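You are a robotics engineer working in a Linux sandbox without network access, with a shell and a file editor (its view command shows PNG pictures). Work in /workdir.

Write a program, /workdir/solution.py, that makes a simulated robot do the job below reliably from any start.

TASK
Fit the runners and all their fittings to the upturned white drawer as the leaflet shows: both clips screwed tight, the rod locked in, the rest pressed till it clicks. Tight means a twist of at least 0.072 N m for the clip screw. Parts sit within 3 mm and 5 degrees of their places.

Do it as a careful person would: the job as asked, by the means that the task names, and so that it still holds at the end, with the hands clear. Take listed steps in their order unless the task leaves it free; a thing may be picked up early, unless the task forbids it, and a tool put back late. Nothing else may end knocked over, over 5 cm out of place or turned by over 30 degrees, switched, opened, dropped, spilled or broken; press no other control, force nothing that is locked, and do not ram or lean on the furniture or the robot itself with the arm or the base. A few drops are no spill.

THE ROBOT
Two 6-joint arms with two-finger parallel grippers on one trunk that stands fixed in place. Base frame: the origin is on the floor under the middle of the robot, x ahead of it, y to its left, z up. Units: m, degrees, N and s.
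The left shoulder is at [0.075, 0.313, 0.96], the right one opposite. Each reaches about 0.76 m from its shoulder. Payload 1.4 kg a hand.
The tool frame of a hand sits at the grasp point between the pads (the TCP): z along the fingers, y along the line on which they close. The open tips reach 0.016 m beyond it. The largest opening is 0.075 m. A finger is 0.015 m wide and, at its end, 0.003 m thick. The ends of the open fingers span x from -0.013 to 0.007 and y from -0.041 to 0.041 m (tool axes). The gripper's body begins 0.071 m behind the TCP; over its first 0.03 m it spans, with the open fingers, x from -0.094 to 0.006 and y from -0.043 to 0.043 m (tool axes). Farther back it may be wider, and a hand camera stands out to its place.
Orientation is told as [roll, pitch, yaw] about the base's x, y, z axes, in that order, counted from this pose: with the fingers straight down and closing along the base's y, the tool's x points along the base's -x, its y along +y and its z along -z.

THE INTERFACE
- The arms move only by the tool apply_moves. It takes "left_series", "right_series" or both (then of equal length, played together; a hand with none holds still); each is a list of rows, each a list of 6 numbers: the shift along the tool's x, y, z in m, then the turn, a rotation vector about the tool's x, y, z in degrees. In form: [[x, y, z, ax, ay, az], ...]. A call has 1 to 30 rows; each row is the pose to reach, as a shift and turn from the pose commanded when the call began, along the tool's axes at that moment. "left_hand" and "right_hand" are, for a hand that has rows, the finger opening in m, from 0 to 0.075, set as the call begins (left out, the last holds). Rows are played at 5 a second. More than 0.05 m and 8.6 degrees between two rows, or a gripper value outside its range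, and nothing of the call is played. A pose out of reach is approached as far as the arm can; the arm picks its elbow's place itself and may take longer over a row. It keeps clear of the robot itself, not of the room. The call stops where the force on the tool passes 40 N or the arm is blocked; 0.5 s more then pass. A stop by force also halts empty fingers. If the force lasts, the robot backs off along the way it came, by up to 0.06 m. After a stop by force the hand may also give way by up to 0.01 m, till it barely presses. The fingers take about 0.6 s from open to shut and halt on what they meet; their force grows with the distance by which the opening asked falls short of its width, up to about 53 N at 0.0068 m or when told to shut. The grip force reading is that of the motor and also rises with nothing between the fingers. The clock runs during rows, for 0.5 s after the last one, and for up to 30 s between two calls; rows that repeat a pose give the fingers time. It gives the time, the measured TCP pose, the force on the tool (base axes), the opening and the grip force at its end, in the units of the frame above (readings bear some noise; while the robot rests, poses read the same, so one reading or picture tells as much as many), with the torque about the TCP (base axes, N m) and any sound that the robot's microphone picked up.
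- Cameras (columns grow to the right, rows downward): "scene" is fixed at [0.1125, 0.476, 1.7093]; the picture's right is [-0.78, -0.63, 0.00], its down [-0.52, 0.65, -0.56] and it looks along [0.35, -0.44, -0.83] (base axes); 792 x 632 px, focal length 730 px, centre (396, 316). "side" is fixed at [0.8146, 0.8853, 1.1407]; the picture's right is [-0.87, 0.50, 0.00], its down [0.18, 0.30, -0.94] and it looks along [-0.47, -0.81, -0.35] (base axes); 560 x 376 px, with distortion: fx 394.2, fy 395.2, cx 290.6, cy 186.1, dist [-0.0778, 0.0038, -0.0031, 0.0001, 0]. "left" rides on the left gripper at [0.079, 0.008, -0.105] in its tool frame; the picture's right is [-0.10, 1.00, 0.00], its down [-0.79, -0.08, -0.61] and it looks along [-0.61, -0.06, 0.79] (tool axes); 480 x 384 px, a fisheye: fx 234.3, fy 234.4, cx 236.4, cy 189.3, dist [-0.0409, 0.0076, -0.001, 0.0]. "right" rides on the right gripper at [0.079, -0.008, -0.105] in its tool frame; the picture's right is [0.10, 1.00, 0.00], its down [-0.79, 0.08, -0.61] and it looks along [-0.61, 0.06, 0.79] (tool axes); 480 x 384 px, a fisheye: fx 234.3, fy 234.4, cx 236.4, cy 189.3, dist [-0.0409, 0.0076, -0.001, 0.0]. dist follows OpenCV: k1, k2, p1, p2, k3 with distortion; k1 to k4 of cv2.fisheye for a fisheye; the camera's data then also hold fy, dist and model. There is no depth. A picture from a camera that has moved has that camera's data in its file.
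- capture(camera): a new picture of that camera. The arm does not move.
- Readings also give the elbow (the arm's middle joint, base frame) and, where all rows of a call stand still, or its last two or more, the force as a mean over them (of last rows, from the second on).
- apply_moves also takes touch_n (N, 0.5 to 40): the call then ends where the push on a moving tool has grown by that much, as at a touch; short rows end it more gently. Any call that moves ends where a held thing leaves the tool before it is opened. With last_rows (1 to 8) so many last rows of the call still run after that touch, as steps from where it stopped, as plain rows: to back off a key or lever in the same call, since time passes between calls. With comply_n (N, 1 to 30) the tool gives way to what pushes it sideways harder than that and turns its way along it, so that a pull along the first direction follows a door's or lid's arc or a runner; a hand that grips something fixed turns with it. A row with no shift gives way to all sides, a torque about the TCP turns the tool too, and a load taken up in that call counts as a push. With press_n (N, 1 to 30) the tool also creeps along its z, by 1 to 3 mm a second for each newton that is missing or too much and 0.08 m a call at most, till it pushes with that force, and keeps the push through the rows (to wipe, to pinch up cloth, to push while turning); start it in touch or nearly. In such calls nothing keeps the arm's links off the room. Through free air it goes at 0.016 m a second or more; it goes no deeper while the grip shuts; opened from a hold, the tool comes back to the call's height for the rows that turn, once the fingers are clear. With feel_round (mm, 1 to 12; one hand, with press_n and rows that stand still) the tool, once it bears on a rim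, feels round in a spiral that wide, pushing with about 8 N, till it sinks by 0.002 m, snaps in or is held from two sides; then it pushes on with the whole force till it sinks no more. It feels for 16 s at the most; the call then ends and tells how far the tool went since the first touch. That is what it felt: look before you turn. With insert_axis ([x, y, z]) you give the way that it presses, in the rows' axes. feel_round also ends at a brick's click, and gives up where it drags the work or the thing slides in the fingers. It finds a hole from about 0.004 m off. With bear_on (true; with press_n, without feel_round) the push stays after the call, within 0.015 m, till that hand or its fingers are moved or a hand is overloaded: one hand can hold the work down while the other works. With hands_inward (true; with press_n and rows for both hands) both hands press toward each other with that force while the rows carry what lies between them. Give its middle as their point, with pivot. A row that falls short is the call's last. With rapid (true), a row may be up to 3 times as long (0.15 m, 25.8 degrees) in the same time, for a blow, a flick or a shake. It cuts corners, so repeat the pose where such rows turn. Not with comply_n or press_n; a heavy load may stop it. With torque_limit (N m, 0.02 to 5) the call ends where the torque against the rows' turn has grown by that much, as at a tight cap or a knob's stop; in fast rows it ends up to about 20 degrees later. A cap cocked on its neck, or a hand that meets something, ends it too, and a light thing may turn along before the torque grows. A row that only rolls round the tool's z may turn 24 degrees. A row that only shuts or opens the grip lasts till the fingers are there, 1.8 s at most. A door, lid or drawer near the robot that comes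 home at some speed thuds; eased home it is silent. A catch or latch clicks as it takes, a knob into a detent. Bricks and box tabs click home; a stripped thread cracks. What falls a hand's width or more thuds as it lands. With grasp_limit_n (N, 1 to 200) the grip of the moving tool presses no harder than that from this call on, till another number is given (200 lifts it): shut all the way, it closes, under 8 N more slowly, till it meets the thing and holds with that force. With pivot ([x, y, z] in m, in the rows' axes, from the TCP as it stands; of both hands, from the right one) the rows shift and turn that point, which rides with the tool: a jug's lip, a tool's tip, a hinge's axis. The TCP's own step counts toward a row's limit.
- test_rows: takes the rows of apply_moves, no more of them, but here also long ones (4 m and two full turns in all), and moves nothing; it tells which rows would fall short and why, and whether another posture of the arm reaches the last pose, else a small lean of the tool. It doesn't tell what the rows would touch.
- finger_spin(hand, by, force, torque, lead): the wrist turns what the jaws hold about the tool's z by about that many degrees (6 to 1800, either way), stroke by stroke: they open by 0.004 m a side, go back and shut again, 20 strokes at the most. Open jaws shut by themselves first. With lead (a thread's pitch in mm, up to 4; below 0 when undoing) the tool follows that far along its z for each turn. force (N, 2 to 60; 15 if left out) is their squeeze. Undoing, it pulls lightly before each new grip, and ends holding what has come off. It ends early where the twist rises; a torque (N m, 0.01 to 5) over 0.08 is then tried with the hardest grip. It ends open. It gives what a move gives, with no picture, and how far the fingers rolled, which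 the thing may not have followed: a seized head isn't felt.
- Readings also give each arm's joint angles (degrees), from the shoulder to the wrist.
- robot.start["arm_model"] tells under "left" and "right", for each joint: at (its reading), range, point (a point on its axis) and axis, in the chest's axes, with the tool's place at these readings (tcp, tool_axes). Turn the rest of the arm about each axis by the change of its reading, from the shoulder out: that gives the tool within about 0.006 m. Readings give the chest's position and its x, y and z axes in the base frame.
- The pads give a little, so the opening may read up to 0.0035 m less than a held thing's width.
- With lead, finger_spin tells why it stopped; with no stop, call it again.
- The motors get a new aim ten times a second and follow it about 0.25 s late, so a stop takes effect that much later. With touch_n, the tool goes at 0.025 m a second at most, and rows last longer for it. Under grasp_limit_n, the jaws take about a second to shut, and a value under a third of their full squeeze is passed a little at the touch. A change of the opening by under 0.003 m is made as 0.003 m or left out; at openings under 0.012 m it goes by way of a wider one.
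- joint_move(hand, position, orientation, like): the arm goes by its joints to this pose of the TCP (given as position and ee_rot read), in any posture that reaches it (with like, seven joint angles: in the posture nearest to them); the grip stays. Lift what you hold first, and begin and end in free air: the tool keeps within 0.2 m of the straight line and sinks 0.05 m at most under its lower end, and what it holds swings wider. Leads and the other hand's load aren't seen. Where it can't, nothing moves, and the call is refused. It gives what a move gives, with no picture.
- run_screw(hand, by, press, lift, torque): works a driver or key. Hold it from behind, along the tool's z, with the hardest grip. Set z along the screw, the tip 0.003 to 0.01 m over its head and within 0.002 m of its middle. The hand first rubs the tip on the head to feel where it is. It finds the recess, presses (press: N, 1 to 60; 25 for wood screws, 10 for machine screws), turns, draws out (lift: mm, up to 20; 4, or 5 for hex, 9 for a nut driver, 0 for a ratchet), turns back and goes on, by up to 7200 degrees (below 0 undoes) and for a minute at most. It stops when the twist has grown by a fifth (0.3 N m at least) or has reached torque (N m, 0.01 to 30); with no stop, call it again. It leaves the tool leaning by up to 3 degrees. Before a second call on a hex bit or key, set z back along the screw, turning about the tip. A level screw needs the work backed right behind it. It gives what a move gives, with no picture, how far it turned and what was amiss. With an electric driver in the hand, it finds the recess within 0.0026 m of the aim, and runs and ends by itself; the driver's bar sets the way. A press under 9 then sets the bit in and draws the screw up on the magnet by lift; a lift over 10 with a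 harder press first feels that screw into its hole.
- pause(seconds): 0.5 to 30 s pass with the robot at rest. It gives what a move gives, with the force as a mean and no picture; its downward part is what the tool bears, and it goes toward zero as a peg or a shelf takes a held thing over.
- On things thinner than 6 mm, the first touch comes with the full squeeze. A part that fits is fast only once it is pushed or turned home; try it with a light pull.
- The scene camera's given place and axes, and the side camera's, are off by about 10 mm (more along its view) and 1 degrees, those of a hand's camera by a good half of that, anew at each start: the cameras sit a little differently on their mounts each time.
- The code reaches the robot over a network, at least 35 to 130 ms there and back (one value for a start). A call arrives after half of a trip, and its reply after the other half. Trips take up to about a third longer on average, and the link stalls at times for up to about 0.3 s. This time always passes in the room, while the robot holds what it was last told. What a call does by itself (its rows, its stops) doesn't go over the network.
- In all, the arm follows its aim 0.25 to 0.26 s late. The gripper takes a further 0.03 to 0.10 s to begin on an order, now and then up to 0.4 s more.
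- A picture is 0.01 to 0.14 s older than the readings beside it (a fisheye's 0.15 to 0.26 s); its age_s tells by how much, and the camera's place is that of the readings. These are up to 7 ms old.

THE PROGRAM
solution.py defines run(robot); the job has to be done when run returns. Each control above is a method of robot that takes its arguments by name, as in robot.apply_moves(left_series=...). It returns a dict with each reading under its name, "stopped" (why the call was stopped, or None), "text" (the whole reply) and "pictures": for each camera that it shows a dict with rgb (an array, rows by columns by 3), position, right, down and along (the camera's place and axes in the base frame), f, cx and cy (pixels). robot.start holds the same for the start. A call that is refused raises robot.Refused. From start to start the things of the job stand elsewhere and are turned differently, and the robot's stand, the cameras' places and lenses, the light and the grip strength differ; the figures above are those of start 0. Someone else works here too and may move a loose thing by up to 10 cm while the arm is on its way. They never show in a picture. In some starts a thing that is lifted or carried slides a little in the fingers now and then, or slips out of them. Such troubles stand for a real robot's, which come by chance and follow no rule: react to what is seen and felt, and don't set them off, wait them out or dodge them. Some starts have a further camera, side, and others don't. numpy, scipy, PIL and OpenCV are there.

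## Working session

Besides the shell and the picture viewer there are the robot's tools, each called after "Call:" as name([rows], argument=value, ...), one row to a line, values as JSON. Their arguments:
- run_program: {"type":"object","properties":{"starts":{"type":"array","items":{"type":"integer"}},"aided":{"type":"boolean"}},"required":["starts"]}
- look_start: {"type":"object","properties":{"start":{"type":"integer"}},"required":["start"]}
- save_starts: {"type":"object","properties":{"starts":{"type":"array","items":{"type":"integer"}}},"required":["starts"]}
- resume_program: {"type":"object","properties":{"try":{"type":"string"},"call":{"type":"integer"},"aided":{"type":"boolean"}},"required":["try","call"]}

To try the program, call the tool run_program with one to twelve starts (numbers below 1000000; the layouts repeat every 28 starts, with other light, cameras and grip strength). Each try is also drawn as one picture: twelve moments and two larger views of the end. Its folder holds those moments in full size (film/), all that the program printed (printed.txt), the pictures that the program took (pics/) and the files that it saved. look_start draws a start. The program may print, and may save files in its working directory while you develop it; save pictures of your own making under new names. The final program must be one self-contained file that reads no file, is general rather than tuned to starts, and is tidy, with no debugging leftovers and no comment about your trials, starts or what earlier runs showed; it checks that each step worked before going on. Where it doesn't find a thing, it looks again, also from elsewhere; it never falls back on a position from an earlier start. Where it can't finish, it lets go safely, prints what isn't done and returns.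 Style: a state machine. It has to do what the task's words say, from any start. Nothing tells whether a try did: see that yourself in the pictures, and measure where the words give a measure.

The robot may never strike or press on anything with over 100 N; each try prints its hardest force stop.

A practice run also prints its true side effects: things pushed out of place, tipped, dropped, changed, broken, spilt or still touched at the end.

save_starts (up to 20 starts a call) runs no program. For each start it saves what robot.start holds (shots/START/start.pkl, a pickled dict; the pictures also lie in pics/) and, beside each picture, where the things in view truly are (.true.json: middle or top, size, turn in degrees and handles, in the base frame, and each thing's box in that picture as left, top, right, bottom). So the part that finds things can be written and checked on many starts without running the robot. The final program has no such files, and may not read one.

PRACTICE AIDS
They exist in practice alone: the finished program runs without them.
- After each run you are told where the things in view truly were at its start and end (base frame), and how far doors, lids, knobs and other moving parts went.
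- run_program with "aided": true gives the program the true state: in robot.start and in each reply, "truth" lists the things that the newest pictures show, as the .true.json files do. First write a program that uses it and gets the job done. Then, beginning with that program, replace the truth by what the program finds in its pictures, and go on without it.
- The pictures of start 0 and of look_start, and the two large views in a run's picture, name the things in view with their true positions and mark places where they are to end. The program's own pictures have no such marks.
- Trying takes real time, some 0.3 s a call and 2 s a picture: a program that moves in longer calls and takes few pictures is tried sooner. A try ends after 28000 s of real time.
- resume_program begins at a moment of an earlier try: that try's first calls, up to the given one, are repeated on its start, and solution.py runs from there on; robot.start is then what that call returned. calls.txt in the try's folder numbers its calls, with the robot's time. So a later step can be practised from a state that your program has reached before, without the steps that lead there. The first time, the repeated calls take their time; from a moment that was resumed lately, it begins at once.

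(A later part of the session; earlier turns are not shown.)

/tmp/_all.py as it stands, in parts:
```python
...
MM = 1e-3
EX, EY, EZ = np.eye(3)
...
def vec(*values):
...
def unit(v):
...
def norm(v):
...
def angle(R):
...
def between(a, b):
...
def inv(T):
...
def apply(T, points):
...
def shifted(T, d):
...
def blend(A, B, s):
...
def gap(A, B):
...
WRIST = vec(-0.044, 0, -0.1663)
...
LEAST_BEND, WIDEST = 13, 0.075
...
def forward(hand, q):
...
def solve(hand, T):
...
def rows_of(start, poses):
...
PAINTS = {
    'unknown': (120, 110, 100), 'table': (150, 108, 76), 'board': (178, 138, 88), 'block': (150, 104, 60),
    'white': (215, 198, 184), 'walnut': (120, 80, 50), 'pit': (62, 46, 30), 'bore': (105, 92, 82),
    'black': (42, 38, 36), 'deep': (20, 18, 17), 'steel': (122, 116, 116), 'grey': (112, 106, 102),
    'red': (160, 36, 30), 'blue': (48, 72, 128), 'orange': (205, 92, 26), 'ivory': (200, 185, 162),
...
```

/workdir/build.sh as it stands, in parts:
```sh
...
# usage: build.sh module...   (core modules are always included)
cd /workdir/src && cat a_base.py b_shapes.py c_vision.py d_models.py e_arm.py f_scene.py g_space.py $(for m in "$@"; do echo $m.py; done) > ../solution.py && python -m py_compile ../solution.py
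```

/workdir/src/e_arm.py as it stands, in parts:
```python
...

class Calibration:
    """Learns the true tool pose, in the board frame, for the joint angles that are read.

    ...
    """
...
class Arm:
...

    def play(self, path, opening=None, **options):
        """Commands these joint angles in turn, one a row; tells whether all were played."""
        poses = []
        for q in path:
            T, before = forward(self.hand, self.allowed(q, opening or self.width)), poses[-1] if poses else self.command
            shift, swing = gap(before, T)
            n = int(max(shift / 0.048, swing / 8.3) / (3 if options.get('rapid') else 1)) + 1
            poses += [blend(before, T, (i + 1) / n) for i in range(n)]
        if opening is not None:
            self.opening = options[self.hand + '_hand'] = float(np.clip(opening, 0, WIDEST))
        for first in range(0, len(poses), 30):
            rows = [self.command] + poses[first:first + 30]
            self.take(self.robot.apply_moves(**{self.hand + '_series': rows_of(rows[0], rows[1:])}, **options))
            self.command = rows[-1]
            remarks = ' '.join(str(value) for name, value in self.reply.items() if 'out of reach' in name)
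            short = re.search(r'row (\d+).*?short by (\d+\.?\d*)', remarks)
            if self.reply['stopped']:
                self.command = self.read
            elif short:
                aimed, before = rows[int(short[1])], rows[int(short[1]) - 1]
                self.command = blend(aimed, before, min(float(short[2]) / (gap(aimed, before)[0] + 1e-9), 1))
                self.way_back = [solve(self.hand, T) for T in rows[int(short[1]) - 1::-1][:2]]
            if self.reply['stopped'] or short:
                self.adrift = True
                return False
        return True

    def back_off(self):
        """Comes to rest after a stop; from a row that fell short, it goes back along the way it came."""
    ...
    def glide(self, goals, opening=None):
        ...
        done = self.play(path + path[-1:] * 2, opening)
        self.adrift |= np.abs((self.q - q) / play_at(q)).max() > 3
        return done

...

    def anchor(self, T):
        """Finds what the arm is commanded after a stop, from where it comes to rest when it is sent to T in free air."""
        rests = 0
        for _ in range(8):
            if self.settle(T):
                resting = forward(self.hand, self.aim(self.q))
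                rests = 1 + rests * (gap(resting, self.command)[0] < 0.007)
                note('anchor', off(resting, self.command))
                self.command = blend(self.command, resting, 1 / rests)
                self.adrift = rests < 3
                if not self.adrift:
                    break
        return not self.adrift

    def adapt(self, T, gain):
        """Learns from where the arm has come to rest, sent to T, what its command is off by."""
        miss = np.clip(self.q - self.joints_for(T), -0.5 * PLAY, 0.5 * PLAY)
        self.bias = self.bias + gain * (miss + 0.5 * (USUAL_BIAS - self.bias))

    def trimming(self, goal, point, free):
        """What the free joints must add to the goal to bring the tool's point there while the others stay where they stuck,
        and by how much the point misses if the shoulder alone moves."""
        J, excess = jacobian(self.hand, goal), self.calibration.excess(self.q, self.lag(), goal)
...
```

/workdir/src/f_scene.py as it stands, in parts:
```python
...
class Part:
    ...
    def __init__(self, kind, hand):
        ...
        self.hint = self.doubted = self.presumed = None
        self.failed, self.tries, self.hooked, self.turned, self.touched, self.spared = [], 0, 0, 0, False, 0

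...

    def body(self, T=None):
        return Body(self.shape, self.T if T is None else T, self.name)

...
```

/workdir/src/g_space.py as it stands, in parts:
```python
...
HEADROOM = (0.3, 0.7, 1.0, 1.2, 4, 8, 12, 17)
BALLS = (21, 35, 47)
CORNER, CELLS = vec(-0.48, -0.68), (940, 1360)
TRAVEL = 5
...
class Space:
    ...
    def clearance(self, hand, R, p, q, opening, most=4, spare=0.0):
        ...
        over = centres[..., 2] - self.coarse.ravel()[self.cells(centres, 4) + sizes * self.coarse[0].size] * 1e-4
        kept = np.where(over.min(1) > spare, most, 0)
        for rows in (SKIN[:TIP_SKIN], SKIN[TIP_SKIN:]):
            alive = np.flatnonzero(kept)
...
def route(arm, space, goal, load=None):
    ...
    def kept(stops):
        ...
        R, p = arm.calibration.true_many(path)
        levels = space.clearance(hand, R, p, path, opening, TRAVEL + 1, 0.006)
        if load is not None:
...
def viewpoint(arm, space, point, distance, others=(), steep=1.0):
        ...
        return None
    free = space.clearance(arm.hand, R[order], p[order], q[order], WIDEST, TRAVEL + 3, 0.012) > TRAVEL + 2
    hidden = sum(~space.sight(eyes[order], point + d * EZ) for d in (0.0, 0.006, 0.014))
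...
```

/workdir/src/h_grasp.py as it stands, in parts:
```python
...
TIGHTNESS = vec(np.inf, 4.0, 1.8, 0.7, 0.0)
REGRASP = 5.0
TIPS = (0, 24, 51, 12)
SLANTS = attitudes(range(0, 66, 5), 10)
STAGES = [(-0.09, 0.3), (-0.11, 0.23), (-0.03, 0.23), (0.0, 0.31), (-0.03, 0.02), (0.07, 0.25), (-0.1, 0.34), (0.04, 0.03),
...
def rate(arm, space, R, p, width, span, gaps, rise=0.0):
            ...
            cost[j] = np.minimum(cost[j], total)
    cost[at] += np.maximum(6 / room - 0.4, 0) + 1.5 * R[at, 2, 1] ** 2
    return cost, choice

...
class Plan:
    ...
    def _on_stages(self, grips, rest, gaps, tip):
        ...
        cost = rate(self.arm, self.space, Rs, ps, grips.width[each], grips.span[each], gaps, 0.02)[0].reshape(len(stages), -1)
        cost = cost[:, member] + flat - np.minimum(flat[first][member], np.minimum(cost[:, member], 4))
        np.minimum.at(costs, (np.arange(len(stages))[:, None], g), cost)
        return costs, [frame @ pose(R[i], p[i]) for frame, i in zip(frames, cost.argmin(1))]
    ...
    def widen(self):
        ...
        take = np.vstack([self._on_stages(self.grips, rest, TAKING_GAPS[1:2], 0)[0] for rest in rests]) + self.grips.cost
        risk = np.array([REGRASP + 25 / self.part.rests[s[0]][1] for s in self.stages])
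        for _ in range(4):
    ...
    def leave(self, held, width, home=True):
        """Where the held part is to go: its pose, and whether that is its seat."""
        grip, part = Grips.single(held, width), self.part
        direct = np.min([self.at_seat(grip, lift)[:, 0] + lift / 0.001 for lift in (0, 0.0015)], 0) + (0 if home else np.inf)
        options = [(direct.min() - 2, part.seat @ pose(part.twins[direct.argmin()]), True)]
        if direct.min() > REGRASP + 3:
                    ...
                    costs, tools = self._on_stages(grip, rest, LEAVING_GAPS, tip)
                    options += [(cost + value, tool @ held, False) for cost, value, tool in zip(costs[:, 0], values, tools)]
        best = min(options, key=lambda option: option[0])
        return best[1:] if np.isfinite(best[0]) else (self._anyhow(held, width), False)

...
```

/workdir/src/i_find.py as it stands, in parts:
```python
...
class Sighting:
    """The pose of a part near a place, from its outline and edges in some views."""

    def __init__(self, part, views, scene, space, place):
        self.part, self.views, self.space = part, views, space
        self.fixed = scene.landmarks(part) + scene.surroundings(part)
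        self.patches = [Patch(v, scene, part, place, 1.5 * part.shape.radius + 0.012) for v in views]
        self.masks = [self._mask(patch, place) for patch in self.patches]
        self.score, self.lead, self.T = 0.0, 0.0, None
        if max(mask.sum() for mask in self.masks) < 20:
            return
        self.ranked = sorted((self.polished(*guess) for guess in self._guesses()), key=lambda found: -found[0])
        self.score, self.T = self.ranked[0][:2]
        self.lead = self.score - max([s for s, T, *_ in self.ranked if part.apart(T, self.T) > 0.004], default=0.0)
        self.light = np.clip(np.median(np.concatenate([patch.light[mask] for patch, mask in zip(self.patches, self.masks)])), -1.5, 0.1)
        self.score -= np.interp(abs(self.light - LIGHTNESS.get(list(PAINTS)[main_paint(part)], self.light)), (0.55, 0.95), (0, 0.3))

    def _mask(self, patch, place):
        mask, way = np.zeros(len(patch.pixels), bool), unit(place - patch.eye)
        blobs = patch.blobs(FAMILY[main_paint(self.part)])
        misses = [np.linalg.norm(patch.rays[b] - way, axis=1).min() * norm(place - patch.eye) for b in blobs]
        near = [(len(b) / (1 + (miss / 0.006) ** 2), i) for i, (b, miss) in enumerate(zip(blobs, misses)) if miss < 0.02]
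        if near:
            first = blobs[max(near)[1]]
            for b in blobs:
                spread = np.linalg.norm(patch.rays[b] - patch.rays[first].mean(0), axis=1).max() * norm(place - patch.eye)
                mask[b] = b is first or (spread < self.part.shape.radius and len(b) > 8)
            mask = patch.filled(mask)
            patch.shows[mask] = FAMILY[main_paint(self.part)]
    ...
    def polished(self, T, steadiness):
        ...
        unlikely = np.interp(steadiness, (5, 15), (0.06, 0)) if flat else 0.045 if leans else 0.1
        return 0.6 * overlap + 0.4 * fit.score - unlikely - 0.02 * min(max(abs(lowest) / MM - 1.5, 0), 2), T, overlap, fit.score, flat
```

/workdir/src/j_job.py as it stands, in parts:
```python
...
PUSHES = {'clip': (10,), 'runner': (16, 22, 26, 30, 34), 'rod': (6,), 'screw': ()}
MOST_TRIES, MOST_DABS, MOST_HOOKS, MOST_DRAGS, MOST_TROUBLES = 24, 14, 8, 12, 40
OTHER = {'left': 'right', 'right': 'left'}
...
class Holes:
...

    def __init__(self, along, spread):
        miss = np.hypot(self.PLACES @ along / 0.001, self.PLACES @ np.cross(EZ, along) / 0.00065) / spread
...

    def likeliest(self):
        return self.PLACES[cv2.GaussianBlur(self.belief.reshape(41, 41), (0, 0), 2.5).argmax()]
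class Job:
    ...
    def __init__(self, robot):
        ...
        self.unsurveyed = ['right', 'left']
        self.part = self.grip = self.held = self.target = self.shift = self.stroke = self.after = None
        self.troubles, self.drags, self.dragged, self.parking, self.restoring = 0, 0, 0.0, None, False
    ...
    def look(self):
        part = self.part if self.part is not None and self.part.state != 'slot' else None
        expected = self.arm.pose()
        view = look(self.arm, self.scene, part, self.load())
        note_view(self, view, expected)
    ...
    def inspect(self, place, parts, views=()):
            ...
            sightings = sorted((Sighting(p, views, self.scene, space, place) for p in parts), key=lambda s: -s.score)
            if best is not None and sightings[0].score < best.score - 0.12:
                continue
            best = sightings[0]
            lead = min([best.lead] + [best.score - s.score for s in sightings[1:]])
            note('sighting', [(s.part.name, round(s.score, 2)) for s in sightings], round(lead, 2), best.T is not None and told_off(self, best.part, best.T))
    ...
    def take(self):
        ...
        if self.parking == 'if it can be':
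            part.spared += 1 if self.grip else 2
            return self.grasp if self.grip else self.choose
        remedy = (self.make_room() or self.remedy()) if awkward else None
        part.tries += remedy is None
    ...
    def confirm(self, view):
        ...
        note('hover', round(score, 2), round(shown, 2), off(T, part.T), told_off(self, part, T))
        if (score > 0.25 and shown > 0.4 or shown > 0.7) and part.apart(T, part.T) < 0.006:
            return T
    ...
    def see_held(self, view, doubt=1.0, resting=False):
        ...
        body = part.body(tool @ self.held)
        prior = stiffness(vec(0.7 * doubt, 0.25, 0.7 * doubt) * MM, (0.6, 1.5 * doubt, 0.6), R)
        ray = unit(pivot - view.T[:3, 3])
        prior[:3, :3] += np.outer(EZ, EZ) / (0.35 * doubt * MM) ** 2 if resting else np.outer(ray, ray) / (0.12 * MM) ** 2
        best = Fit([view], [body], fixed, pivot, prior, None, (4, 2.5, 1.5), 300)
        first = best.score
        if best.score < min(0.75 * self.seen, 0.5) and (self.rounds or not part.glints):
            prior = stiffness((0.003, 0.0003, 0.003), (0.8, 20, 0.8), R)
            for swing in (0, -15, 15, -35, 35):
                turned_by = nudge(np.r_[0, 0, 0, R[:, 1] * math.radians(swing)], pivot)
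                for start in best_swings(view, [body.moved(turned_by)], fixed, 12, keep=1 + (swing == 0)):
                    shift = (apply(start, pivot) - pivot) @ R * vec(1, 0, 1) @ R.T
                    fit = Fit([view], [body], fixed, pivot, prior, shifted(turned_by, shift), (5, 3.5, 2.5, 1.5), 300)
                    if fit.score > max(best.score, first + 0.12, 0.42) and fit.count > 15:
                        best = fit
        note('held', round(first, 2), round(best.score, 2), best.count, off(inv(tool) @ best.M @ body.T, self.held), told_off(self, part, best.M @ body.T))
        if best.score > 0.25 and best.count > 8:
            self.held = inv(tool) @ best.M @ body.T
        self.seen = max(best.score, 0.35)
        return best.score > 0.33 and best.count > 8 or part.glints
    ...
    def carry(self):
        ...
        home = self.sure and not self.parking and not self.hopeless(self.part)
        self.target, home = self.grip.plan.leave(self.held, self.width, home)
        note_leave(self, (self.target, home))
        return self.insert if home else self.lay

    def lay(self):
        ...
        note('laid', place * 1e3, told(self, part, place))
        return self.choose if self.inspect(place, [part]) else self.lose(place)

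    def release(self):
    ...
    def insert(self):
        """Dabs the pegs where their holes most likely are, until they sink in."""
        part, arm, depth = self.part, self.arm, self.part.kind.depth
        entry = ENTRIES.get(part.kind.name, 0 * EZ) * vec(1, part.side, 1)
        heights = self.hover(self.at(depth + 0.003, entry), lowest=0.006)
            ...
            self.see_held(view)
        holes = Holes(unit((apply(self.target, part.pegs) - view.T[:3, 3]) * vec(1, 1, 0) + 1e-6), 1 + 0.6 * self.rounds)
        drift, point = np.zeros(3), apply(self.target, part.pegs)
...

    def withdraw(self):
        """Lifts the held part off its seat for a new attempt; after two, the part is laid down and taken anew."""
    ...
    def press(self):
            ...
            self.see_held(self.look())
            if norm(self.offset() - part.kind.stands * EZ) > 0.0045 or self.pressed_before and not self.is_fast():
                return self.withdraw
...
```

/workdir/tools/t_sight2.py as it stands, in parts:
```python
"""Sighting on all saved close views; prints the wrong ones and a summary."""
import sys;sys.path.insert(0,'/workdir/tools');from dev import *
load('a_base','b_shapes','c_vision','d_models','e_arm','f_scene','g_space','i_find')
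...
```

```bash
cd /workdir; cat > /tmp/e1.py <<'E'
import sys;sys.path.insert(0,'/workdir/tools');from ed import edit
edit('e_arm.py',
(("    def play(self, path","    def back_off"),'''    def play(self, path, opening=None, **options):
        """Commands these joint angles in turn, one a row; tells whether it got to the end.
        It goes on past a few rows that fall somewhat short, as they do next to the trunk."""
        poses = [forward(self.hand, self.allowed(q, opening or self.width)) for q in path]
        if opening is not None:
            self.opening = options[self.hand + '_hand'] = float(np.clip(opening, 0, WIDEST))
        shorts = 0
        while poses:
            rows = spaced([self.command] + poses, 3 if options.get('rapid') else 1)
            rows, poses = rows[:31], rows[31:]
            self.take(self.robot.apply_moves(**{self.hand + '_series': rows_of(rows[0], rows[1:])}, **options))
            self.command = rows[-1]
            if self.reply['stopped']:
                self.command, self.adrift = self.read, True
                return False
            remarks = ' '.join(str(value) for name, value in self.reply.items() if 'out of reach' in name)
            short = re.search(r'row (\\d+).*?short by (\\d+\\.?\\d*)', remarks)
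            if short:
                row, lack = int(short[1]), float(short[2])
                self.command = blend(rows[row], rows[row - 1], min(lack / (gap(rows[row], rows[row - 1])[0] + 1e-9), 1))
                poses, shorts = rows[row + 1:] + poses, shorts + 1
                self.adrift |= shorts > 3
                if shorts > 8 or lack > (0.032 if poses else 0.005):
                    self.way_back = [solve(self.hand, T) for T in rows[row - 1::-1][:2]]
                    return False
        return True

'''),
('''class Calibration:
''','''def spaced(poses, pace):
    """These poses, with more between those that are too far apart for one row."""
    rows = poses[:1]
    for before, T in zip(poses, poses[1:]):
        shift, swing = gap(before, T)
        n = int(max(shift / 0.048, swing / 8.3) / pace) + 1
        rows += [blend(before, T, (i + 1) / n) for i in range(n)]
    return rows


class Calibration:
'''),
("/ play_at(q)).max() > 3\n","/ play_at(q)).max() > 4.5\n"),
(("    def anchor(self","    def adapt("),'''    def anchor(self, T):
        """Finds what the arm is commanded after a stop, from where it comes to rest when it is sent to T in free air.
        A large correction that doesn't help is taken back, as something then holds the arm."""
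        goal, changes, last = self.joints_for(T), np.zeros(6), np.inf
        for _ in range(4):
            rests = []
            for way in (-1, 1, -1, 1):
                if not self.play(self.shaken([self.aim(goal)] * 3, way * vec(*SWINGS)) + [self.aim(goal)]):
                    return False
                rests.append(self.q)
            miss = np.mean(rests, 0) - goal
            miss *= miss ** 2 / (miss ** 2 + (0.2 * play_at(goal)) ** 2)
            size = gap(forward(self.hand, goal + miss), forward(self.hand, goal))[0]
            note('anchor', np.degrees(np.mean(rests, 0) - goal) * 10, size * 1e3)
            held_up = size > max(0.7 * last, 0.007)
            self.command = forward(self.hand, solve(self.hand, self.command) + (-changes if held_up else miss))
            changes, last, self.adrift = changes + miss, size, size > 0.007
            if held_up or not self.adrift:
                break
        return not self.adrift

'''))
edit('g_space.py',
("kept = np.where(over.min(1) > spare, most, 0)\n","kept = np.minimum(np.take(BALL_LEVELS, np.searchsorted(BALL_MARGINS, (over.min(1) - spare) / MM)), most)\n"),
("BALLS = (21, 35, 47)\n","BALLS, BALL_MARGINS, BALL_LEVELS = (21, 35, 47), (0, 3, 6), (0, 2, 3, len(MARGINS))\n"),
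("TRAVEL + 1, 0.006)","TRAVEL + 1, 0.001)"),
("TRAVEL + 3, 0.012)","TRAVEL + 3, 0.006)"))
edit('h_grasp.py',
("    cost[at] += np.maximum(6 / room - 0.4, 0) + 1.5 * R[at, 2, 1] ** 2\n",
 "    wrist = apply(inv(arm.calibration.base), p[at] + R[at] @ WRIST)\n"
 "    cost[at] += np.maximum(6 / room - 0.4, 0) + 1.5 * R[at, 2, 1] ** 2 + 3 * ((wrist[:, 0] < 0.16) & (wrist[:, 2] < 0.79))\n"),
("        cost = cost[:, member] + flat - np.minimum(flat[first][member], np.minimum(cost[:, member], 4))\n",
 "        cost = cost[:, member] + flat - np.minimum(flat[first][member], np.minimum(cost[:, member], 4))\n"
 "        cost += 8 * (tip > 0 and self.part.rests[rest][1] < 20)\n"),
("REGRASP + 25 / self.part.rests[s[0]][1] for","REGRASP + 25 / self.part.rests[s[0]][1] + 4 * self.part.spills.count(s[0]) for"),
('''        part = self.part
        rest = np.argmax([(part.twins @ down @ part.T[2, :3] * -1).max() + (margin > 9) for down, margin in part.rests])
''','''        rest = self.part.nearest_rest()
'''),
('"""Where the held part is to go: its pose, and whether that is its seat."""','"""Where the held part is to go: its pose, and the number of the rest that it is to lie on, or SEAT, or ANY_REST."""'),
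("direct.argmin()]), True)]","direct.argmin()]), SEAT)]"),
("tool @ held, False) for","tool @ held, rest) for"),
("(self._anyhow(held, width), False)","(self._anyhow(held, width), ANY_REST)"),
("REGRASP = 5.0\n","REGRASP = 5.0\nSEAT, ANY_REST = -1, -2\n"))
edit('f_scene.py',
("self.failed, self.tries, self.hooked, self.turned, self.touched, self.spared = [], 0, 0, 0, False, 0",
 "self.failed, self.spills, self.touched = [], [], False\n        self.tries = self.hooked = self.turned = self.spared = 0"),
("    def body(self, T=None):\n",'''    def nearest_rest(self):
        """The number of the steady rest that is most like the way the part lies."""
        return int(np.argmax([(-self.twins @ down @ self.T[2, :3]).max() + (margin > 9) for down, margin in self.rests]))

    def body(self, T=None):
'''))
edit('i_find.py',
('''    """The pose of a part near a place, from its outline and edges in some views."""

    def __init__(self, part, views, scene, space, place):
''','''    """The pose of a part near a place, from its outline and edges in some views.
    With split, the outline is taken to be that of a black thing and a lighter one which touch."""

    def __init__(self, part, views, scene, space, place, split=False):
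'''),
("        self.score, self.lead, self.T = 0.0, 0.0, None\n","        if split:\n            self.masks = [self._own_share(patch, mask) for patch, mask in zip(self.patches, self.masks)]\n        self.score, self.lead, self.T = 0.0, 0.0, None\n"),
(("        self.ranked = sorted","    def _mask("),'''        ranked = sorted((self.polished(*guess) for guess in self._guesses()), key=lambda found: -found[0])
        self.score, self.T = ranked[0]
        self.lead = self.score - max([score for score, T in ranked if part.apart(T, self.T) > 0.004], default=0.0)
        light = np.clip(np.median(np.concatenate([patch.light[mask] for patch, mask in zip(self.patches, self.masks)])), -1.5, 0.1)
        self.score -= np.interp(abs(light - LIGHTNESS.get(list(PAINTS)[main_paint(part)], light)), (0.55, 0.95), (0, 0.3))

    def _own_share(self, patch, mask):
        """The dark or the light share of the mask, whichever suits the part; nothing if the mask is of one shade."""
        if mask.sum() < 60 or FAMILY[main_paint(self.part)] != NEUTRAL:
            return mask & False
        low, high = np.percentile(patch.light[mask], (15, 85))
        own = mask & ((patch.light < (low + high) / 2) == (main_paint(self.part) == PAINT['black'])) & (high - low > 0.45)
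        count, labels, areas, _ = cv2.connectedComponentsWithStats(cv2.morphologyEx(
            own.reshape(patch.size).astype(np.uint8), cv2.MORPH_OPEN, disk(1.4)))
        return labels.ravel() == 1 + areas[1:, 4].argmax() if count > 1 else mask & False

'''),
(", 2), T, overlap, fit.score, flat",", 2), T"))
edit('j_job.py',
("            if best is not None and sightings[0].score < best.score - 0.12:\n",
 "            if sightings[0].score < 0.45:\n"
 "                sightings = sorted(sightings + [Sighting(p, views, self.scene, space, place, True) for p in parts], key=lambda s: -s.score)\n"
 "            if best is not None and sightings[0].score < best.score - 0.12:\n"),
("best.score - s.score for s in sightings[1:]]","best.score - s.score for s in sightings if s.part is not best.part]"),
("if (score > 0.25 and shown > 0.4 or shown > 0.7) and","if (score > 0.25 and shown > 0.4 or score > 0.45 and shown > 0.25 or shown > 0.7) and"),
("            return self.grasp if self.grip else self.choose\n","            return self.grasp if self.grip and self.grip.strain < 5 else self.choose\n"),
("part.spared += 1 if self.grip else 2","part.spared += 1 if self.grip and self.grip.strain < 5 else 2"),
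(("        prior = stiffness(vec(0.7 * doubt","        note('held'"),'''        prior = stiffness(vec(0.7 * doubt, 0.25, 0.7 * doubt) * MM, (0.6, 1.5 * doubt, 0.6), R)
        ray, lying = unit(pivot - view.T[:3, 3]), resting * np.outer(EZ, EZ) / (0.35 * doubt * MM) ** 2
        prior[:3, :3] += lying if resting else np.outer(ray, ray) / (0.12 * MM) ** 2
        best = Fit([view], [body], fixed, pivot, prior, None, (4, 2.5, 1.5), 300)
        first = best.score
        if best.score < min(0.75 * self.seen, 0.5) and (self.rounds or not part.glints):
            swung = not resting and (first < 0.3 or self.rounds > 0)
            prior = stiffness((0.003, 0.0003, 0.003), (0.8, 20 if swung else 2.5 * doubt, 0.8), R)
            prior[:3, :3] += lying
            for swing in (0, -15, 15, -35, 35) if swung else (0,):
                turned_by = nudge(np.r_[0, 0, 0, R[:, 1] * math.radians(swing)], pivot)
                for start in best_swings(view, [body.moved(turned_by)], fixed, 12, keep=1 + (swing == 0)):
                    shift = (apply(start, pivot) - pivot) @ R * vec(1, 0, 1) @ R.T
                    fit = Fit([view], [body], fixed, pivot, prior, shifted(turned_by, shift), (5, 3.5, 2.5, 1.5), 300)
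                    near = swung or norm(apply(fit.M, pivot) - pivot) < 0.0055 and angle(fit.M[:3, :3]) < 8 * doubt
                    if near and fit.score > max(best.score, first + 0.12, 0.42) and fit.count > 15:
                        best = fit
'''),
('''        self.target, home = self.grip.plan.leave(self.held, self.width, home)
        note_leave(self, (self.target, home))
        return self.insert if home else self.lay
''','''        self.target, self.rest = self.grip.plan.leave(self.held, self.width, home)
        note_leave(self, (self.target, self.rest))
        return self.insert if self.rest == SEAT else self.lay
'''),
("self.target = self.shift = self.stroke = self.after = None","self.target = self.rest = self.shift = self.stroke = self.after = None"),
("        return self.choose if self.inspect(place, [part]) else self.lose(place)\n",
 "        found = self.inspect(place, [part])\n"
 "        part.spills += [self.rest] * (not found or part.nearest_rest() != self.rest)\n"
 "        return self.choose if found else self.lose(place)\n"),
(("    def __init__(self, along, spread)","    def likeliest"),'''    def __init__(self, along, spread, across):
        """across is 1 for the axes along which the pegs have to meet them."""
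        miss = np.hypot(self.PLACES @ along / 0.001, self.PLACES @ np.cross(EZ, along) / 0.00065) / spread
        self.belief = (np.exp(-0.5 * miss ** 2) + 0.12 * np.exp(-0.5 * (miss / 2.2) ** 2)) * (self.PLACES == self.PLACES * across).all(1)
        self.across = across

    def rule_out(self, place):
        self.belief *= 1 - 0.85 * np.exp(-0.5 * (((self.PLACES - place) * self.across) ** 2).sum(1) / 0.0006 ** 2)

'''),
(("        holes = Holes(","    def withdraw"),'''        point, drift = apply(self.target, part.pegs), np.zeros(3)
        across = vec(1, name not in ('rod', 'lock'), 0)
        holes = Holes(unit((point - view.T[:3, 3]) * vec(1, 1, 0) + 1e-6), 1 + 0.6 * self.rounds, across)
        for dab in range(MOST_DABS):
            aside = (ROD_SHIFTS[dab] * MM * EY if name == 'rod' else holes.likeliest()) - drift
            swing = nudge(np.r_[0, 0, 0, 0, 0, (0, 1, 0, -1)[dab % 4] * (dab > 5) * 0.0007 / part.shape.radius], point)
            way = [self.at(depth + 0.003 + h, aside + entry * min(h / 0.005, 1)) for h in heights]
            must(arm.land(swing @ self.at(depth, aside), point + aside, 4 if name == 'rod' else 2.5, way))
            if self.offset()[2] < depth - 0.0011 and norm(self.offset() * across) < 0.004:
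                must(self.push([(self.offset()[2] - h * MM, f) for h, f in ((0.5, 3), (1, 4), (1.5, 4))], self.offset() * vec(1, 1, 0)))
            self.holding()
            offset = self.offset()
            note('dab', aside * 1e3, off(arm.pose() @ self.held, self.target), told(self, part, self.target[:3, 3]))
            sunk, touching = offset[2] < depth - 0.0026 and norm(offset * across) < 0.004, abs(offset[2] - depth) < 0.0026
            if sunk and self.lined_up(0.0018 + 0.0001 * dab):
                return self.press
            if touching or sunk:
                drift = drift + 0.35 * (np.clip(self.offset() - aside, -0.004, 0.004) * vec(1, 1, 0) - drift)
            if touching:
                heights = ()
                holes.rule_out(offset)
            if not touching or norm(offset[:2] - aside[:2]) > 0.005 or name == 'rod':
                arm.adrift |= not sunk and norm(offset - aside - depth * EZ) > 0.007
                heights, drift, touching = (0.009, 0.009, 0.006, 0.003), drift * (not arm.adrift), False
                self.rise(0.012)
            if dab % 4 == 1 or not touching:
                self.see_landed(touching)
        return self.withdraw

    def lined_up(self, slack):
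        """Whether a part that has sunk in is at its place along its seat. The rod's gears set it there; a lock can slide."""
        if self.part.kind.name == 'rod':
            tool = self.arm.pose()
            self.held = inv(tool) @ shifted(tool @ self.held, -self.offset()[1] * EY)
        elif self.part.kind.name == 'lock':
            self.see_held(self.look())
            note('lined', self.offset() * 1e3)
            return abs(self.offset()[1]) < slack
        return True

'''),
('''        part, arm, depth = self.part, self.arm, self.part.kind.depth
        entry = ENTRIES.get(part.kind.name, 0 * EZ)''','''        part, arm, name, depth = self.part, self.arm, self.part.kind.name, self.part.kind.depth
        entry = ENTRIES.get(name, 0 * EZ)'''),
("MOST_TRIES, MOST_DABS","ROD_SHIFTS = (0, 3.5, -3.5, 7, -7, 0, 10.5, -10.5, 2, -2, 5, -5, 9, -9)\nMOST_TRIES, MOST_DABS"),
("> 0.0045 or self.pressed_before and not self.is_fast():","> 0.0045 or (self.pressed_before or name == 'lock') and not self.is_fast():"),
)
E
python /tmp/e1.py && sh build.sh i_find h_grasp j_job x_dev x_run x_all && cat > /tmp/q.py <<'E'
import sys;sys.path.insert(0,'/workdir/tools');from dev import *
load('a_base','b_shapes','c_vision','d_models','e_arm','f_scene','g_space')
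for p in Scene().parts:
    if p.hand=='left': print(p.name,[(round(between(d,-EZ)),round(m)) for d,m in p.rests])
E
python /tmp/q.py; cat tools/t_sight2.py | head -40; grep -n "polished\|ranked" -r tools/*.py | head
```

```text
left clip [(180, 70), (8, 33), (90, 12), (90, 12), (90, 12), (90, 14), (90, 14)]
left screw [(82, 42), (0, 8), (180, 27)]
left wheel [(90, 23), (180, 64), (41, 26), (0, 14)]
left lever [(90, 13), (0, 11), (90, 31), (90, 7), (167, 32), (90, 31), (30, 8)]
left runner [(90, 39), (147, 18), (44, 5), (23, 26), (90, 41)]
left damper [(90, 35), (90, 35), (0, 11), (180, 37), (90, 11)]
left buffer [(90, 16), (112, 5), (0, 10), (180, 43)]
left bearing [(90, 41), (90, 34), (180, 41), (36, 14), (41, 15), (0, 9)]
rod [(0, 79)]
left lock [(90, 10), (29, 3), (0, 25), (180, 63), (90, 12)]
"""Sighting on all saved close views; prints the wrong ones and a summary."""
import sys;sys.path.insert(0,'/workdir/tools');from dev import *
load('a_base','b_shapes','c_vision','d_models','e_arm','f_scene','g_space','i_find')
LL=pickle.load(open('/workdir/v/loose.pkl','rb'));scene=Scene();ground=ground_heights();NV=int(os.environ.get('NV',2));R=[]
for f in sorted(glob.glob('/workdir/runs/015_start*'))[int(sys.argv[1])::2]:
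    s=int(f.split('start')[1]);L=LL[s%28][1];A=[v for v in views_of(f) if v.placed];V=[v for v in A if v.tag in('survey','rest')]
    for p in scene.parts: p.state='slot'
    for p in scene.parts:
        c=sum(Patch(v,scene,p,p.body().centre(),p.shape.radius).cover(p.body()) for v in V if v.hand==p.hand)
        if c[1]<0.25*c[0]: p.state='lost'
    space=Space(ground,scene.landmarks()+[scene.driver])
    for i,(k,q,t) in enumerate(L):
        p=scene.part(k,'left' if q[1]>0 else 'right');W=[v for v in A if v.tag==i][:NV];t0=time.time()
        if not W: continue
        S=Sighting(p,W,scene,space,q*MM+vec(0.003,-0.003,0))
        if S.T is None: print(s,k,'NONE');continue
        tilt=between(S.T[:3,2],EZ);e=norm(apply(S.T,p.shape.centre)-q*MM)*1e3;r=S.ranked[0];bad=abs(tilt-t['tilt'])>8 or e>3
        R.append((bad,S.score,S.lead,e,time.time()-t0))
        if bad: print(s,f"{k} t{t['tilt']}/{tilt:.0f} e{e:.1f} s{S.score:.2f} o{r[2]:.2f} e{r[3]:.2f} L{S.lead:.2f}",[f'{x[0]:.2f} t{between(x[1][:3,2],EZ):.0f}' for x in S.ranked[1:4]])
R=np.array(R);g=R[:,0]==0;print('n',len(R),'bad',int(R[:,0].sum()),'good: score',np.percentile(R[g,1],[0,10,50]).round(2),'lead',np.percentile(R[g,2],[10,25,50]).round(2),'err',R[g,3].mean().round(2),'t',R[:,4].mean().round(1))
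tools/t_run.py:8:for s,T,o,f,flat in S.ranked[:8]: print(round(s,2),round(o,2),round(f,2),flat,(part.body(T).centre()*1e3).round(1),'down',(-T[2,:3]).round(2),'x',T[:3,0].round(2))
tools/t_run2.py:22:            print(k,round(S.score,2),round(S.lead,2),np.round(S.ranked[0][2:4],2),(part.body(T).centre()*1e3-true).round(1),(-T[2,:3]).round(1),end=' | ')
tools/t_sight.py:13:        out.append((name,round(float(s.score),2),round(float(s.lead),2),round(float(getattr(s,'light',9)),2),s.T is not None and (p.body(s.T).centre()*1e3).round().tolist(),s.T is not None and round(between(s.T[:3,2],EZ)),np.round(s.ranked[0][2:4],2).tolist() if s.T is not None else 0))
tools/t_sight2.py:17:        tilt=between(S.T[:3,2],EZ);e=norm(apply(S.T,p.shape.centre)-q*MM)*1e3;r=S.ranked[0];bad=abs(tilt-t['tilt'])>8 or e>3
tools/t_sight2.py:19:        if bad: print(s,f"{k} t{t['tilt']}/{tilt:.0f} e{e:.1f} s{S.score:.2f} o{r[2]:.2f} e{r[3]:.2f} L{S.lead:.2f}",[f'{x[0]:.2f} t{between(x[1][:3,2],EZ):.0f}' for x in S.ranked[1:4]])
```

```bash
cd /workdir; cat > tools/t_split.py <<'E'
import sys;sys.path.insert(0,'/workdir/tools');from dev import *
load('a_base','b_shapes','c_vision','d_models','e_arm','f_scene','g_space','i_find')
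folder='/workdir/runs/033_start345';L=logged(folder);scene=Scene()
V=[view_of(folder,n,L) for n in (64,65,66)];scene_of(scene,V[0][1]);V=[v for v,d in V];space=Space(scene)
for k in (2,3):
  for name in ('wheel','buffer'):
    for split in (False,True):
        p=scene.part(name,'right');t0=time.time();s=Sighting(p,V[:k],scene,space,vec(-62.9,-444.3,7)*MM,split)
        print(k,name,split,round(s.score,2),round(s.lead,2),s.T is not None and ((p.body(s.T).centre()*1e3).round(1),round(between(s.T[:3,2],EZ))),[int(m.sum()) for m in s.masks],round(time.time()-t0,1))
E
OMP_NUM_THREADS=1 python tools/t_split.py
```

```text
2 wheel False 0.3 0.0 (array([ -71.4, -441.6,    7. ]), 41) [873, 1412] 0.4
2 wheel True 0.55 0.01 (array([ -75.5, -439.9,    8.3]), 41) [0, 706] 0.5
2 buffer False 0.11 0.02 (array([ -70.7, -443.2,    7.2]), 90) [873, 1412] 0.3
2 buffer True 0.69 0.17 (array([ -53.3, -447.1,    7.8]), 91) [0, 589] 0.3
3 wheel False 0.29 0.0 (array([ -72.6, -442.9,    6.5]), 41) [873, 1412, 1749] 0.5
3 wheel True 0.55 0.01 (array([ -76.8, -443.1,   11.2]), 90) [0, 706, 1124] 0.5
3 buffer False 0.1 0.0 (array([ -71.8, -442.9,    7.3]), 90) [873, 1412, 1749] 0.4
3 buffer True 0.74 0.18 (array([ -53.2, -447. ,    7.5]), 90) [0, 589, 446] 0.4
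```

```bash
cd /workdir; cat > tools/final.py <<'E'
"""Builds the clean solution: the sources without their note lines."""
import re,sys
src=''.join(open(f'/workdir/src/{n}.py').read() for n in 'a_base b_shapes c_vision d_models e_arm f_scene g_space i_find h_grasp j_job'.split())
lines=[l for l in src.split('\n') if not re.match(r'\s*note(_\w+)?\(',l) and not l.endswith('#DEV')]
open(sys.argv[1] if len(sys.argv)>1 else '/workdir/solution.py','w').write('\n'.join(lines))
E
python tools/final.py /tmp/final.py; python -m pyflakes /tmp/final.py 2>&1 | head; awk 'length>140' /tmp/final.py | wc -l; awk 'length>135' /tmp/final.py | wc -l; wc /tmp/final.py; grep -n "note\|told" /tmp/final.py; sed -n 1,58p src/a_base.py; tail -15 tools/fake.py
```

```text
python3.13: No module named pyflakes
0
15
  3073  21271 161262 /tmp/final.py
1173:        """Takes in that the board has slid by M, and with it the frame in which all is told."""
1225:    """The covariance of a shift and turn about one point, told about another."""
3021:        """The twist with which the screw resists, told by the torque and by how much farther the wrist trails in the grip."""
import math
import re

import cv2
import numpy as np
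from scipy.spatial import ConvexHull
from scipy.spatial.transform import Rotation

MM = 1e-3
EX, EY, EZ = np.eye(3)
DOWN = np.diag([-1.0, 1.0, -1.0])


# ---------------------------------------------------------------- rigid motions

def vec(*values):
    return np.array(values, float)


def unit(v):
    return v / max(np.linalg.norm(v), 1e-12)


def norm(v):
    return float(np.linalg.norm(v))


def exp3(w):
    return cv2.Rodrigues(np.asarray(w, float))[0]


def log3(R):
    return Rotation.from_matrix(R).as_rotvec()


def turn(axis, degrees):
    return exp3(unit(np.asarray(axis, float)) * math.radians(degrees))


def angle(R):
    return math.degrees(math.acos(min(1.0, max(-1.0, (R[0, 0] + R[1, 1] + R[2, 2] - 1) / 2))))


def between(a, b):
    return math.degrees(math.acos(min(1.0, max(-1.0, float(unit(a) @ unit(b))))))


def pose(R=None, p=(0, 0, 0)):
    T = np.eye(4)
    if R is not None:
        T[:3, :3] = R
    T[:3, 3] = p
    return T


def inv(T):
    return pose(T[:3, :3].T, -T[:3, :3].T @ T[:3, 3])

                    for i in range(4):
                        P=apply(s.tool(h)@H,p.hull);pen=(sp.height(P)-P[:,2]).max()
                        if pen>0: s.q[h]=solve(h,shifted(forward(h,s.q[h]),pen*EZ))
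                p.T=s.tool(h)@H
                if seat and s.f>12 and p.kind.name not in('clip','screw') and not getattr(p,'snapped',0): heard='snap';p.snapped=1
                if p.kind.name=='screw' and k.get('torque_limit'):
                    s.spin[h]+=1200
                    if s.spin[h]>2200: stop='torque'
                elif p.kind.name=='screw' and s.spin[h]>2200: s.q[h]=s.q[h]-np.eye(6)[5]*0.017
        r=s.reply(heard=heard,truth=s.truth());r['stopped']=stop
        return r
_tw=Job.twist
Job.twist=lambda j,T,sq:(_tw(j,T,sq),1)[1]
F=Fake();_tb=true_board;true_board=lambda r:F.board
run(F);print(START,[(p.name,p.state) for p in F.scene.parts if p.state not in('home',)])
```

```bash
cd /workdir; export OMP_NUM_THREADS=1; (timeout 400 python tools/fake.py 2 > /tmp/f2.txt 2>&1 &); timeout 400 python tools/fake.py 10 > /tmp/f10.txt 2>&1; sleep 20; tail -3 /tmp/f2.txt /tmp/f10.txt; ls fake; grep -h -A12 "TROUBLE.*Error" fake/*2/log.txt fake/*10/log.txt | head -30
```

```text
f_start0
f_start1
f_start10
f_start1124
f_start14
f_start15
f_start2
f_start21
f_start22
f_start25
f_start3
f_start4
f_start7
tail: option used in invalid context -- 3
```

```bash
cd /workdir; cat /tmp/f2.txt /tmp/f10.txt | cut -c1-300; python tools/brief.py fake/f_start2 fake/f_start10 | cut -c1-900; pgrep -f fake.py
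```

```text
left: ['right buffer', 'rod', 'right lock', 'left lock'] troubles 0 sim 3258 calls 1287 real 294 cpu 292 rss
2 [('right buffer', 'loose'), ('rod', 'loose'), ('left lock', 'loose'), ('right lock', 'loose')]
left: ['right wheel', 'left bearing', 'rod', 'right lock', 'left lock'] troubles 0 sim 3455 calls 1395 real 295 cpu 294 rss
10 [('right wheel', 'loose'), ('left bearing', 'held'), ('rod', 'slot'), ('left lock', 'loose'), ('right lock', 'loose')]
# fake/f_start2
  153 +48  left clip:  Stg.pc
  201 +48  right clip:  Stg.pc
  249 +41  right screw:  Stg.c =
  290 +42  left screw:  Stg.c =
  332 +83  left lever:  Ltg_ Ltg.Pc
  415 +44  left wheel:  Stg..Pc
  459 +42  right lever:  Stg.Pc
  501 +87  right wheel:  Ltg_ Ltg.Pc
  588 +44  right runner:  Stg.Pc
  632 +48  left runner:  Stg.Pc
  680 +38  left damper:  Stg.Pc
  718 +90  left buffer:  Ltg_ Ltg..Pc
  808 +43  right damper:  Stg.Pc
  851 +47  right buffer:  LND ?
  898 +17  right bearing:  ?
  915 +21  left bearing:  ?
  936 +19  right lock:  ?
  955 +18  left lock:  ?
  973 +51  right buffer:  LND ?
 1024 +17  right bearing:  ?
 1041 +20  left bearing:  ?
 1061 +20  right lock:  ?
 1081 +18  left lock:  ?
 1099 +50  right buffer:  LND ?
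 1149 +17  right bearing:  ?
 1166 +20  left bearing:  ?
 1186 +20  right lock:  ?
 1206 +18  left lock:  ?
 1224 +51  right buffer:  LND ?
 1275 +17  right bearing:  ?
 1292 +20  left bearing:  ?
 1312 +20  right lock:  ?
 1332 +18  left lock:  ?
 1350 +50  right buffer:  LND ?
 1400 +16  right bearing:  ?
 1416 +21  left bearing:  ?
 1437 +19  right lock:  ?
 1456 +18  left lock:  ?
 1474 +51  right buffer:  LND ?
 1525 +16  right bearing:  ?
 1541 +21  left bearing:  ?
 1562 +19  right lock:  ?
 1581 +18  left lock:  ?
 1599 +50  right buffer:  LND ?
 1649 +17  right bearing:  ?
 1666 +21  left bearing:  ?
 1687 +19  right lock:  ?
 1706 +18  left lock:  ?
 1724 +50  right buffer:  LND ?
 1774 +17  right bearing:  ?
 1791 +20  left bearing:  ?
 1811 +20  right lock:  ?
 1831 +18  left lock:  ?
 1849 +50  right buffer:  LND ?
 1899 +17  right bearing:  ?
 1916 +20  left bearing:  ?
 1936 +20  right lock:  ?
 1956 +18  left lock:  ?
 1974 +50  right buffer:  LND ?
 2024 +17  right bearing:  ?
 2041 +20  left bearing:  ?
 2061 +20  right lock:  ?
 2081 +18  left lock:  ?
 2099 +51  right buffer:  LND ?
 2150 +16  right bearing:  ?
 2166 +21  left bearing:  ?
 2187 +20  right lock:  ?
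 2207 +18  left lock:  ?
 2225 +50  right buffer:  LND ?
 2275 +17  right bearing:  ?
 2292 +20  left bearing:  ?
 2312 +20  right lock:  ?
 2332 +18  left lock:  ?
 2350 +83  right buffer:  LN ? LN ? LN ? LN ? LN ? LN ? LN#
 2433 +111 right bearing:  Ltg_ Ltg...Pc
 2544 +111 left bearing:  Ltg_ Ltg...Pc
 2655 +603 rod:  Stg.28_
# fake/f_start10
  113 +46  left clip:  Stg.pc
  159 +49  right clip:  Stg.pc
  208 +42  right screw:  Stg.c =
  250 +42  left screw:  Stg.c =
  292 +39  left lever:  Stg.Pc
  331 +43  left wheel:  Stg..Pc
  374 +43  right lever:  Stg.Pc
  417 +0   right wheel:  LR
  417 +44  left lock:  Ltg_
  461 +55  right wheel:  LRD ?
  516 +15  right buffer:  ?
  531 +14  right lock:  ?
  545 +55  right wheel:  LRD ?
  600 +14  right buffer:  ?
  614 +15  right lock:  ?
  629 +54  right wheel:  LRD ?
  683 +15  right buffer:  ?
  698 +14  right lock:  ?
  712 +55  right wheel:  LRD ?
  767 +14  right buffer:  ?
  781 +15  right lock:  ?
  796 +54  right wheel:  LRD ?
  850 +15  right buffer:  ?
  865 +14  right lock:  ?
  879 +55  right wheel:  LRD ?
  934 +15  right buffer:  ?
  949 +14  right lock:  ?
  963 +55  right wheel:  LRD ?
 1018 +15  right buffer:  ?
 1033 +14  right lock:  ?
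 1047 +55  right wheel:  LRD ?
 1102 +14  right buffer:  ?
 1116 +15  right lock:  ?
 1131 +56  right wheel:  LRD ?
 1187 +14  right buffer:  ?
 1201 +15  right lock:  ?
 1216 +54  right wheel:  LRD ?
 1270 +15  right buffer:  ?
 1285 +14  right lock:  ?
 1299 +55  right wheel:  LRD ?
 1354 +15  right buffer:  ?
 1369 +14  right lock:  ?
 1383 +54  right wheel:  LRD ?
 1437 +15  right buffer:  ?
 1452 +14  right lock:  ?
 1466 +1072right wheel:  LRg_ ? Ltg_ ? LRg_ ? ?#
 2538 +49  right runner:  Stg.Pc
 2587 +47  left runner:  Stg.Pc
 2634 +38  left damper:  Stg.Pc
 2672 +41  left buffer:  Stg.Pc
 2713 +43  right damper:  Stg.Pc
 2756 +105 right buffer:  Ltg_ Ltg...Pc
 2861 +57  right bearing:  Stg...Pc
 2918 +537 left bearing:  Stg.28
```

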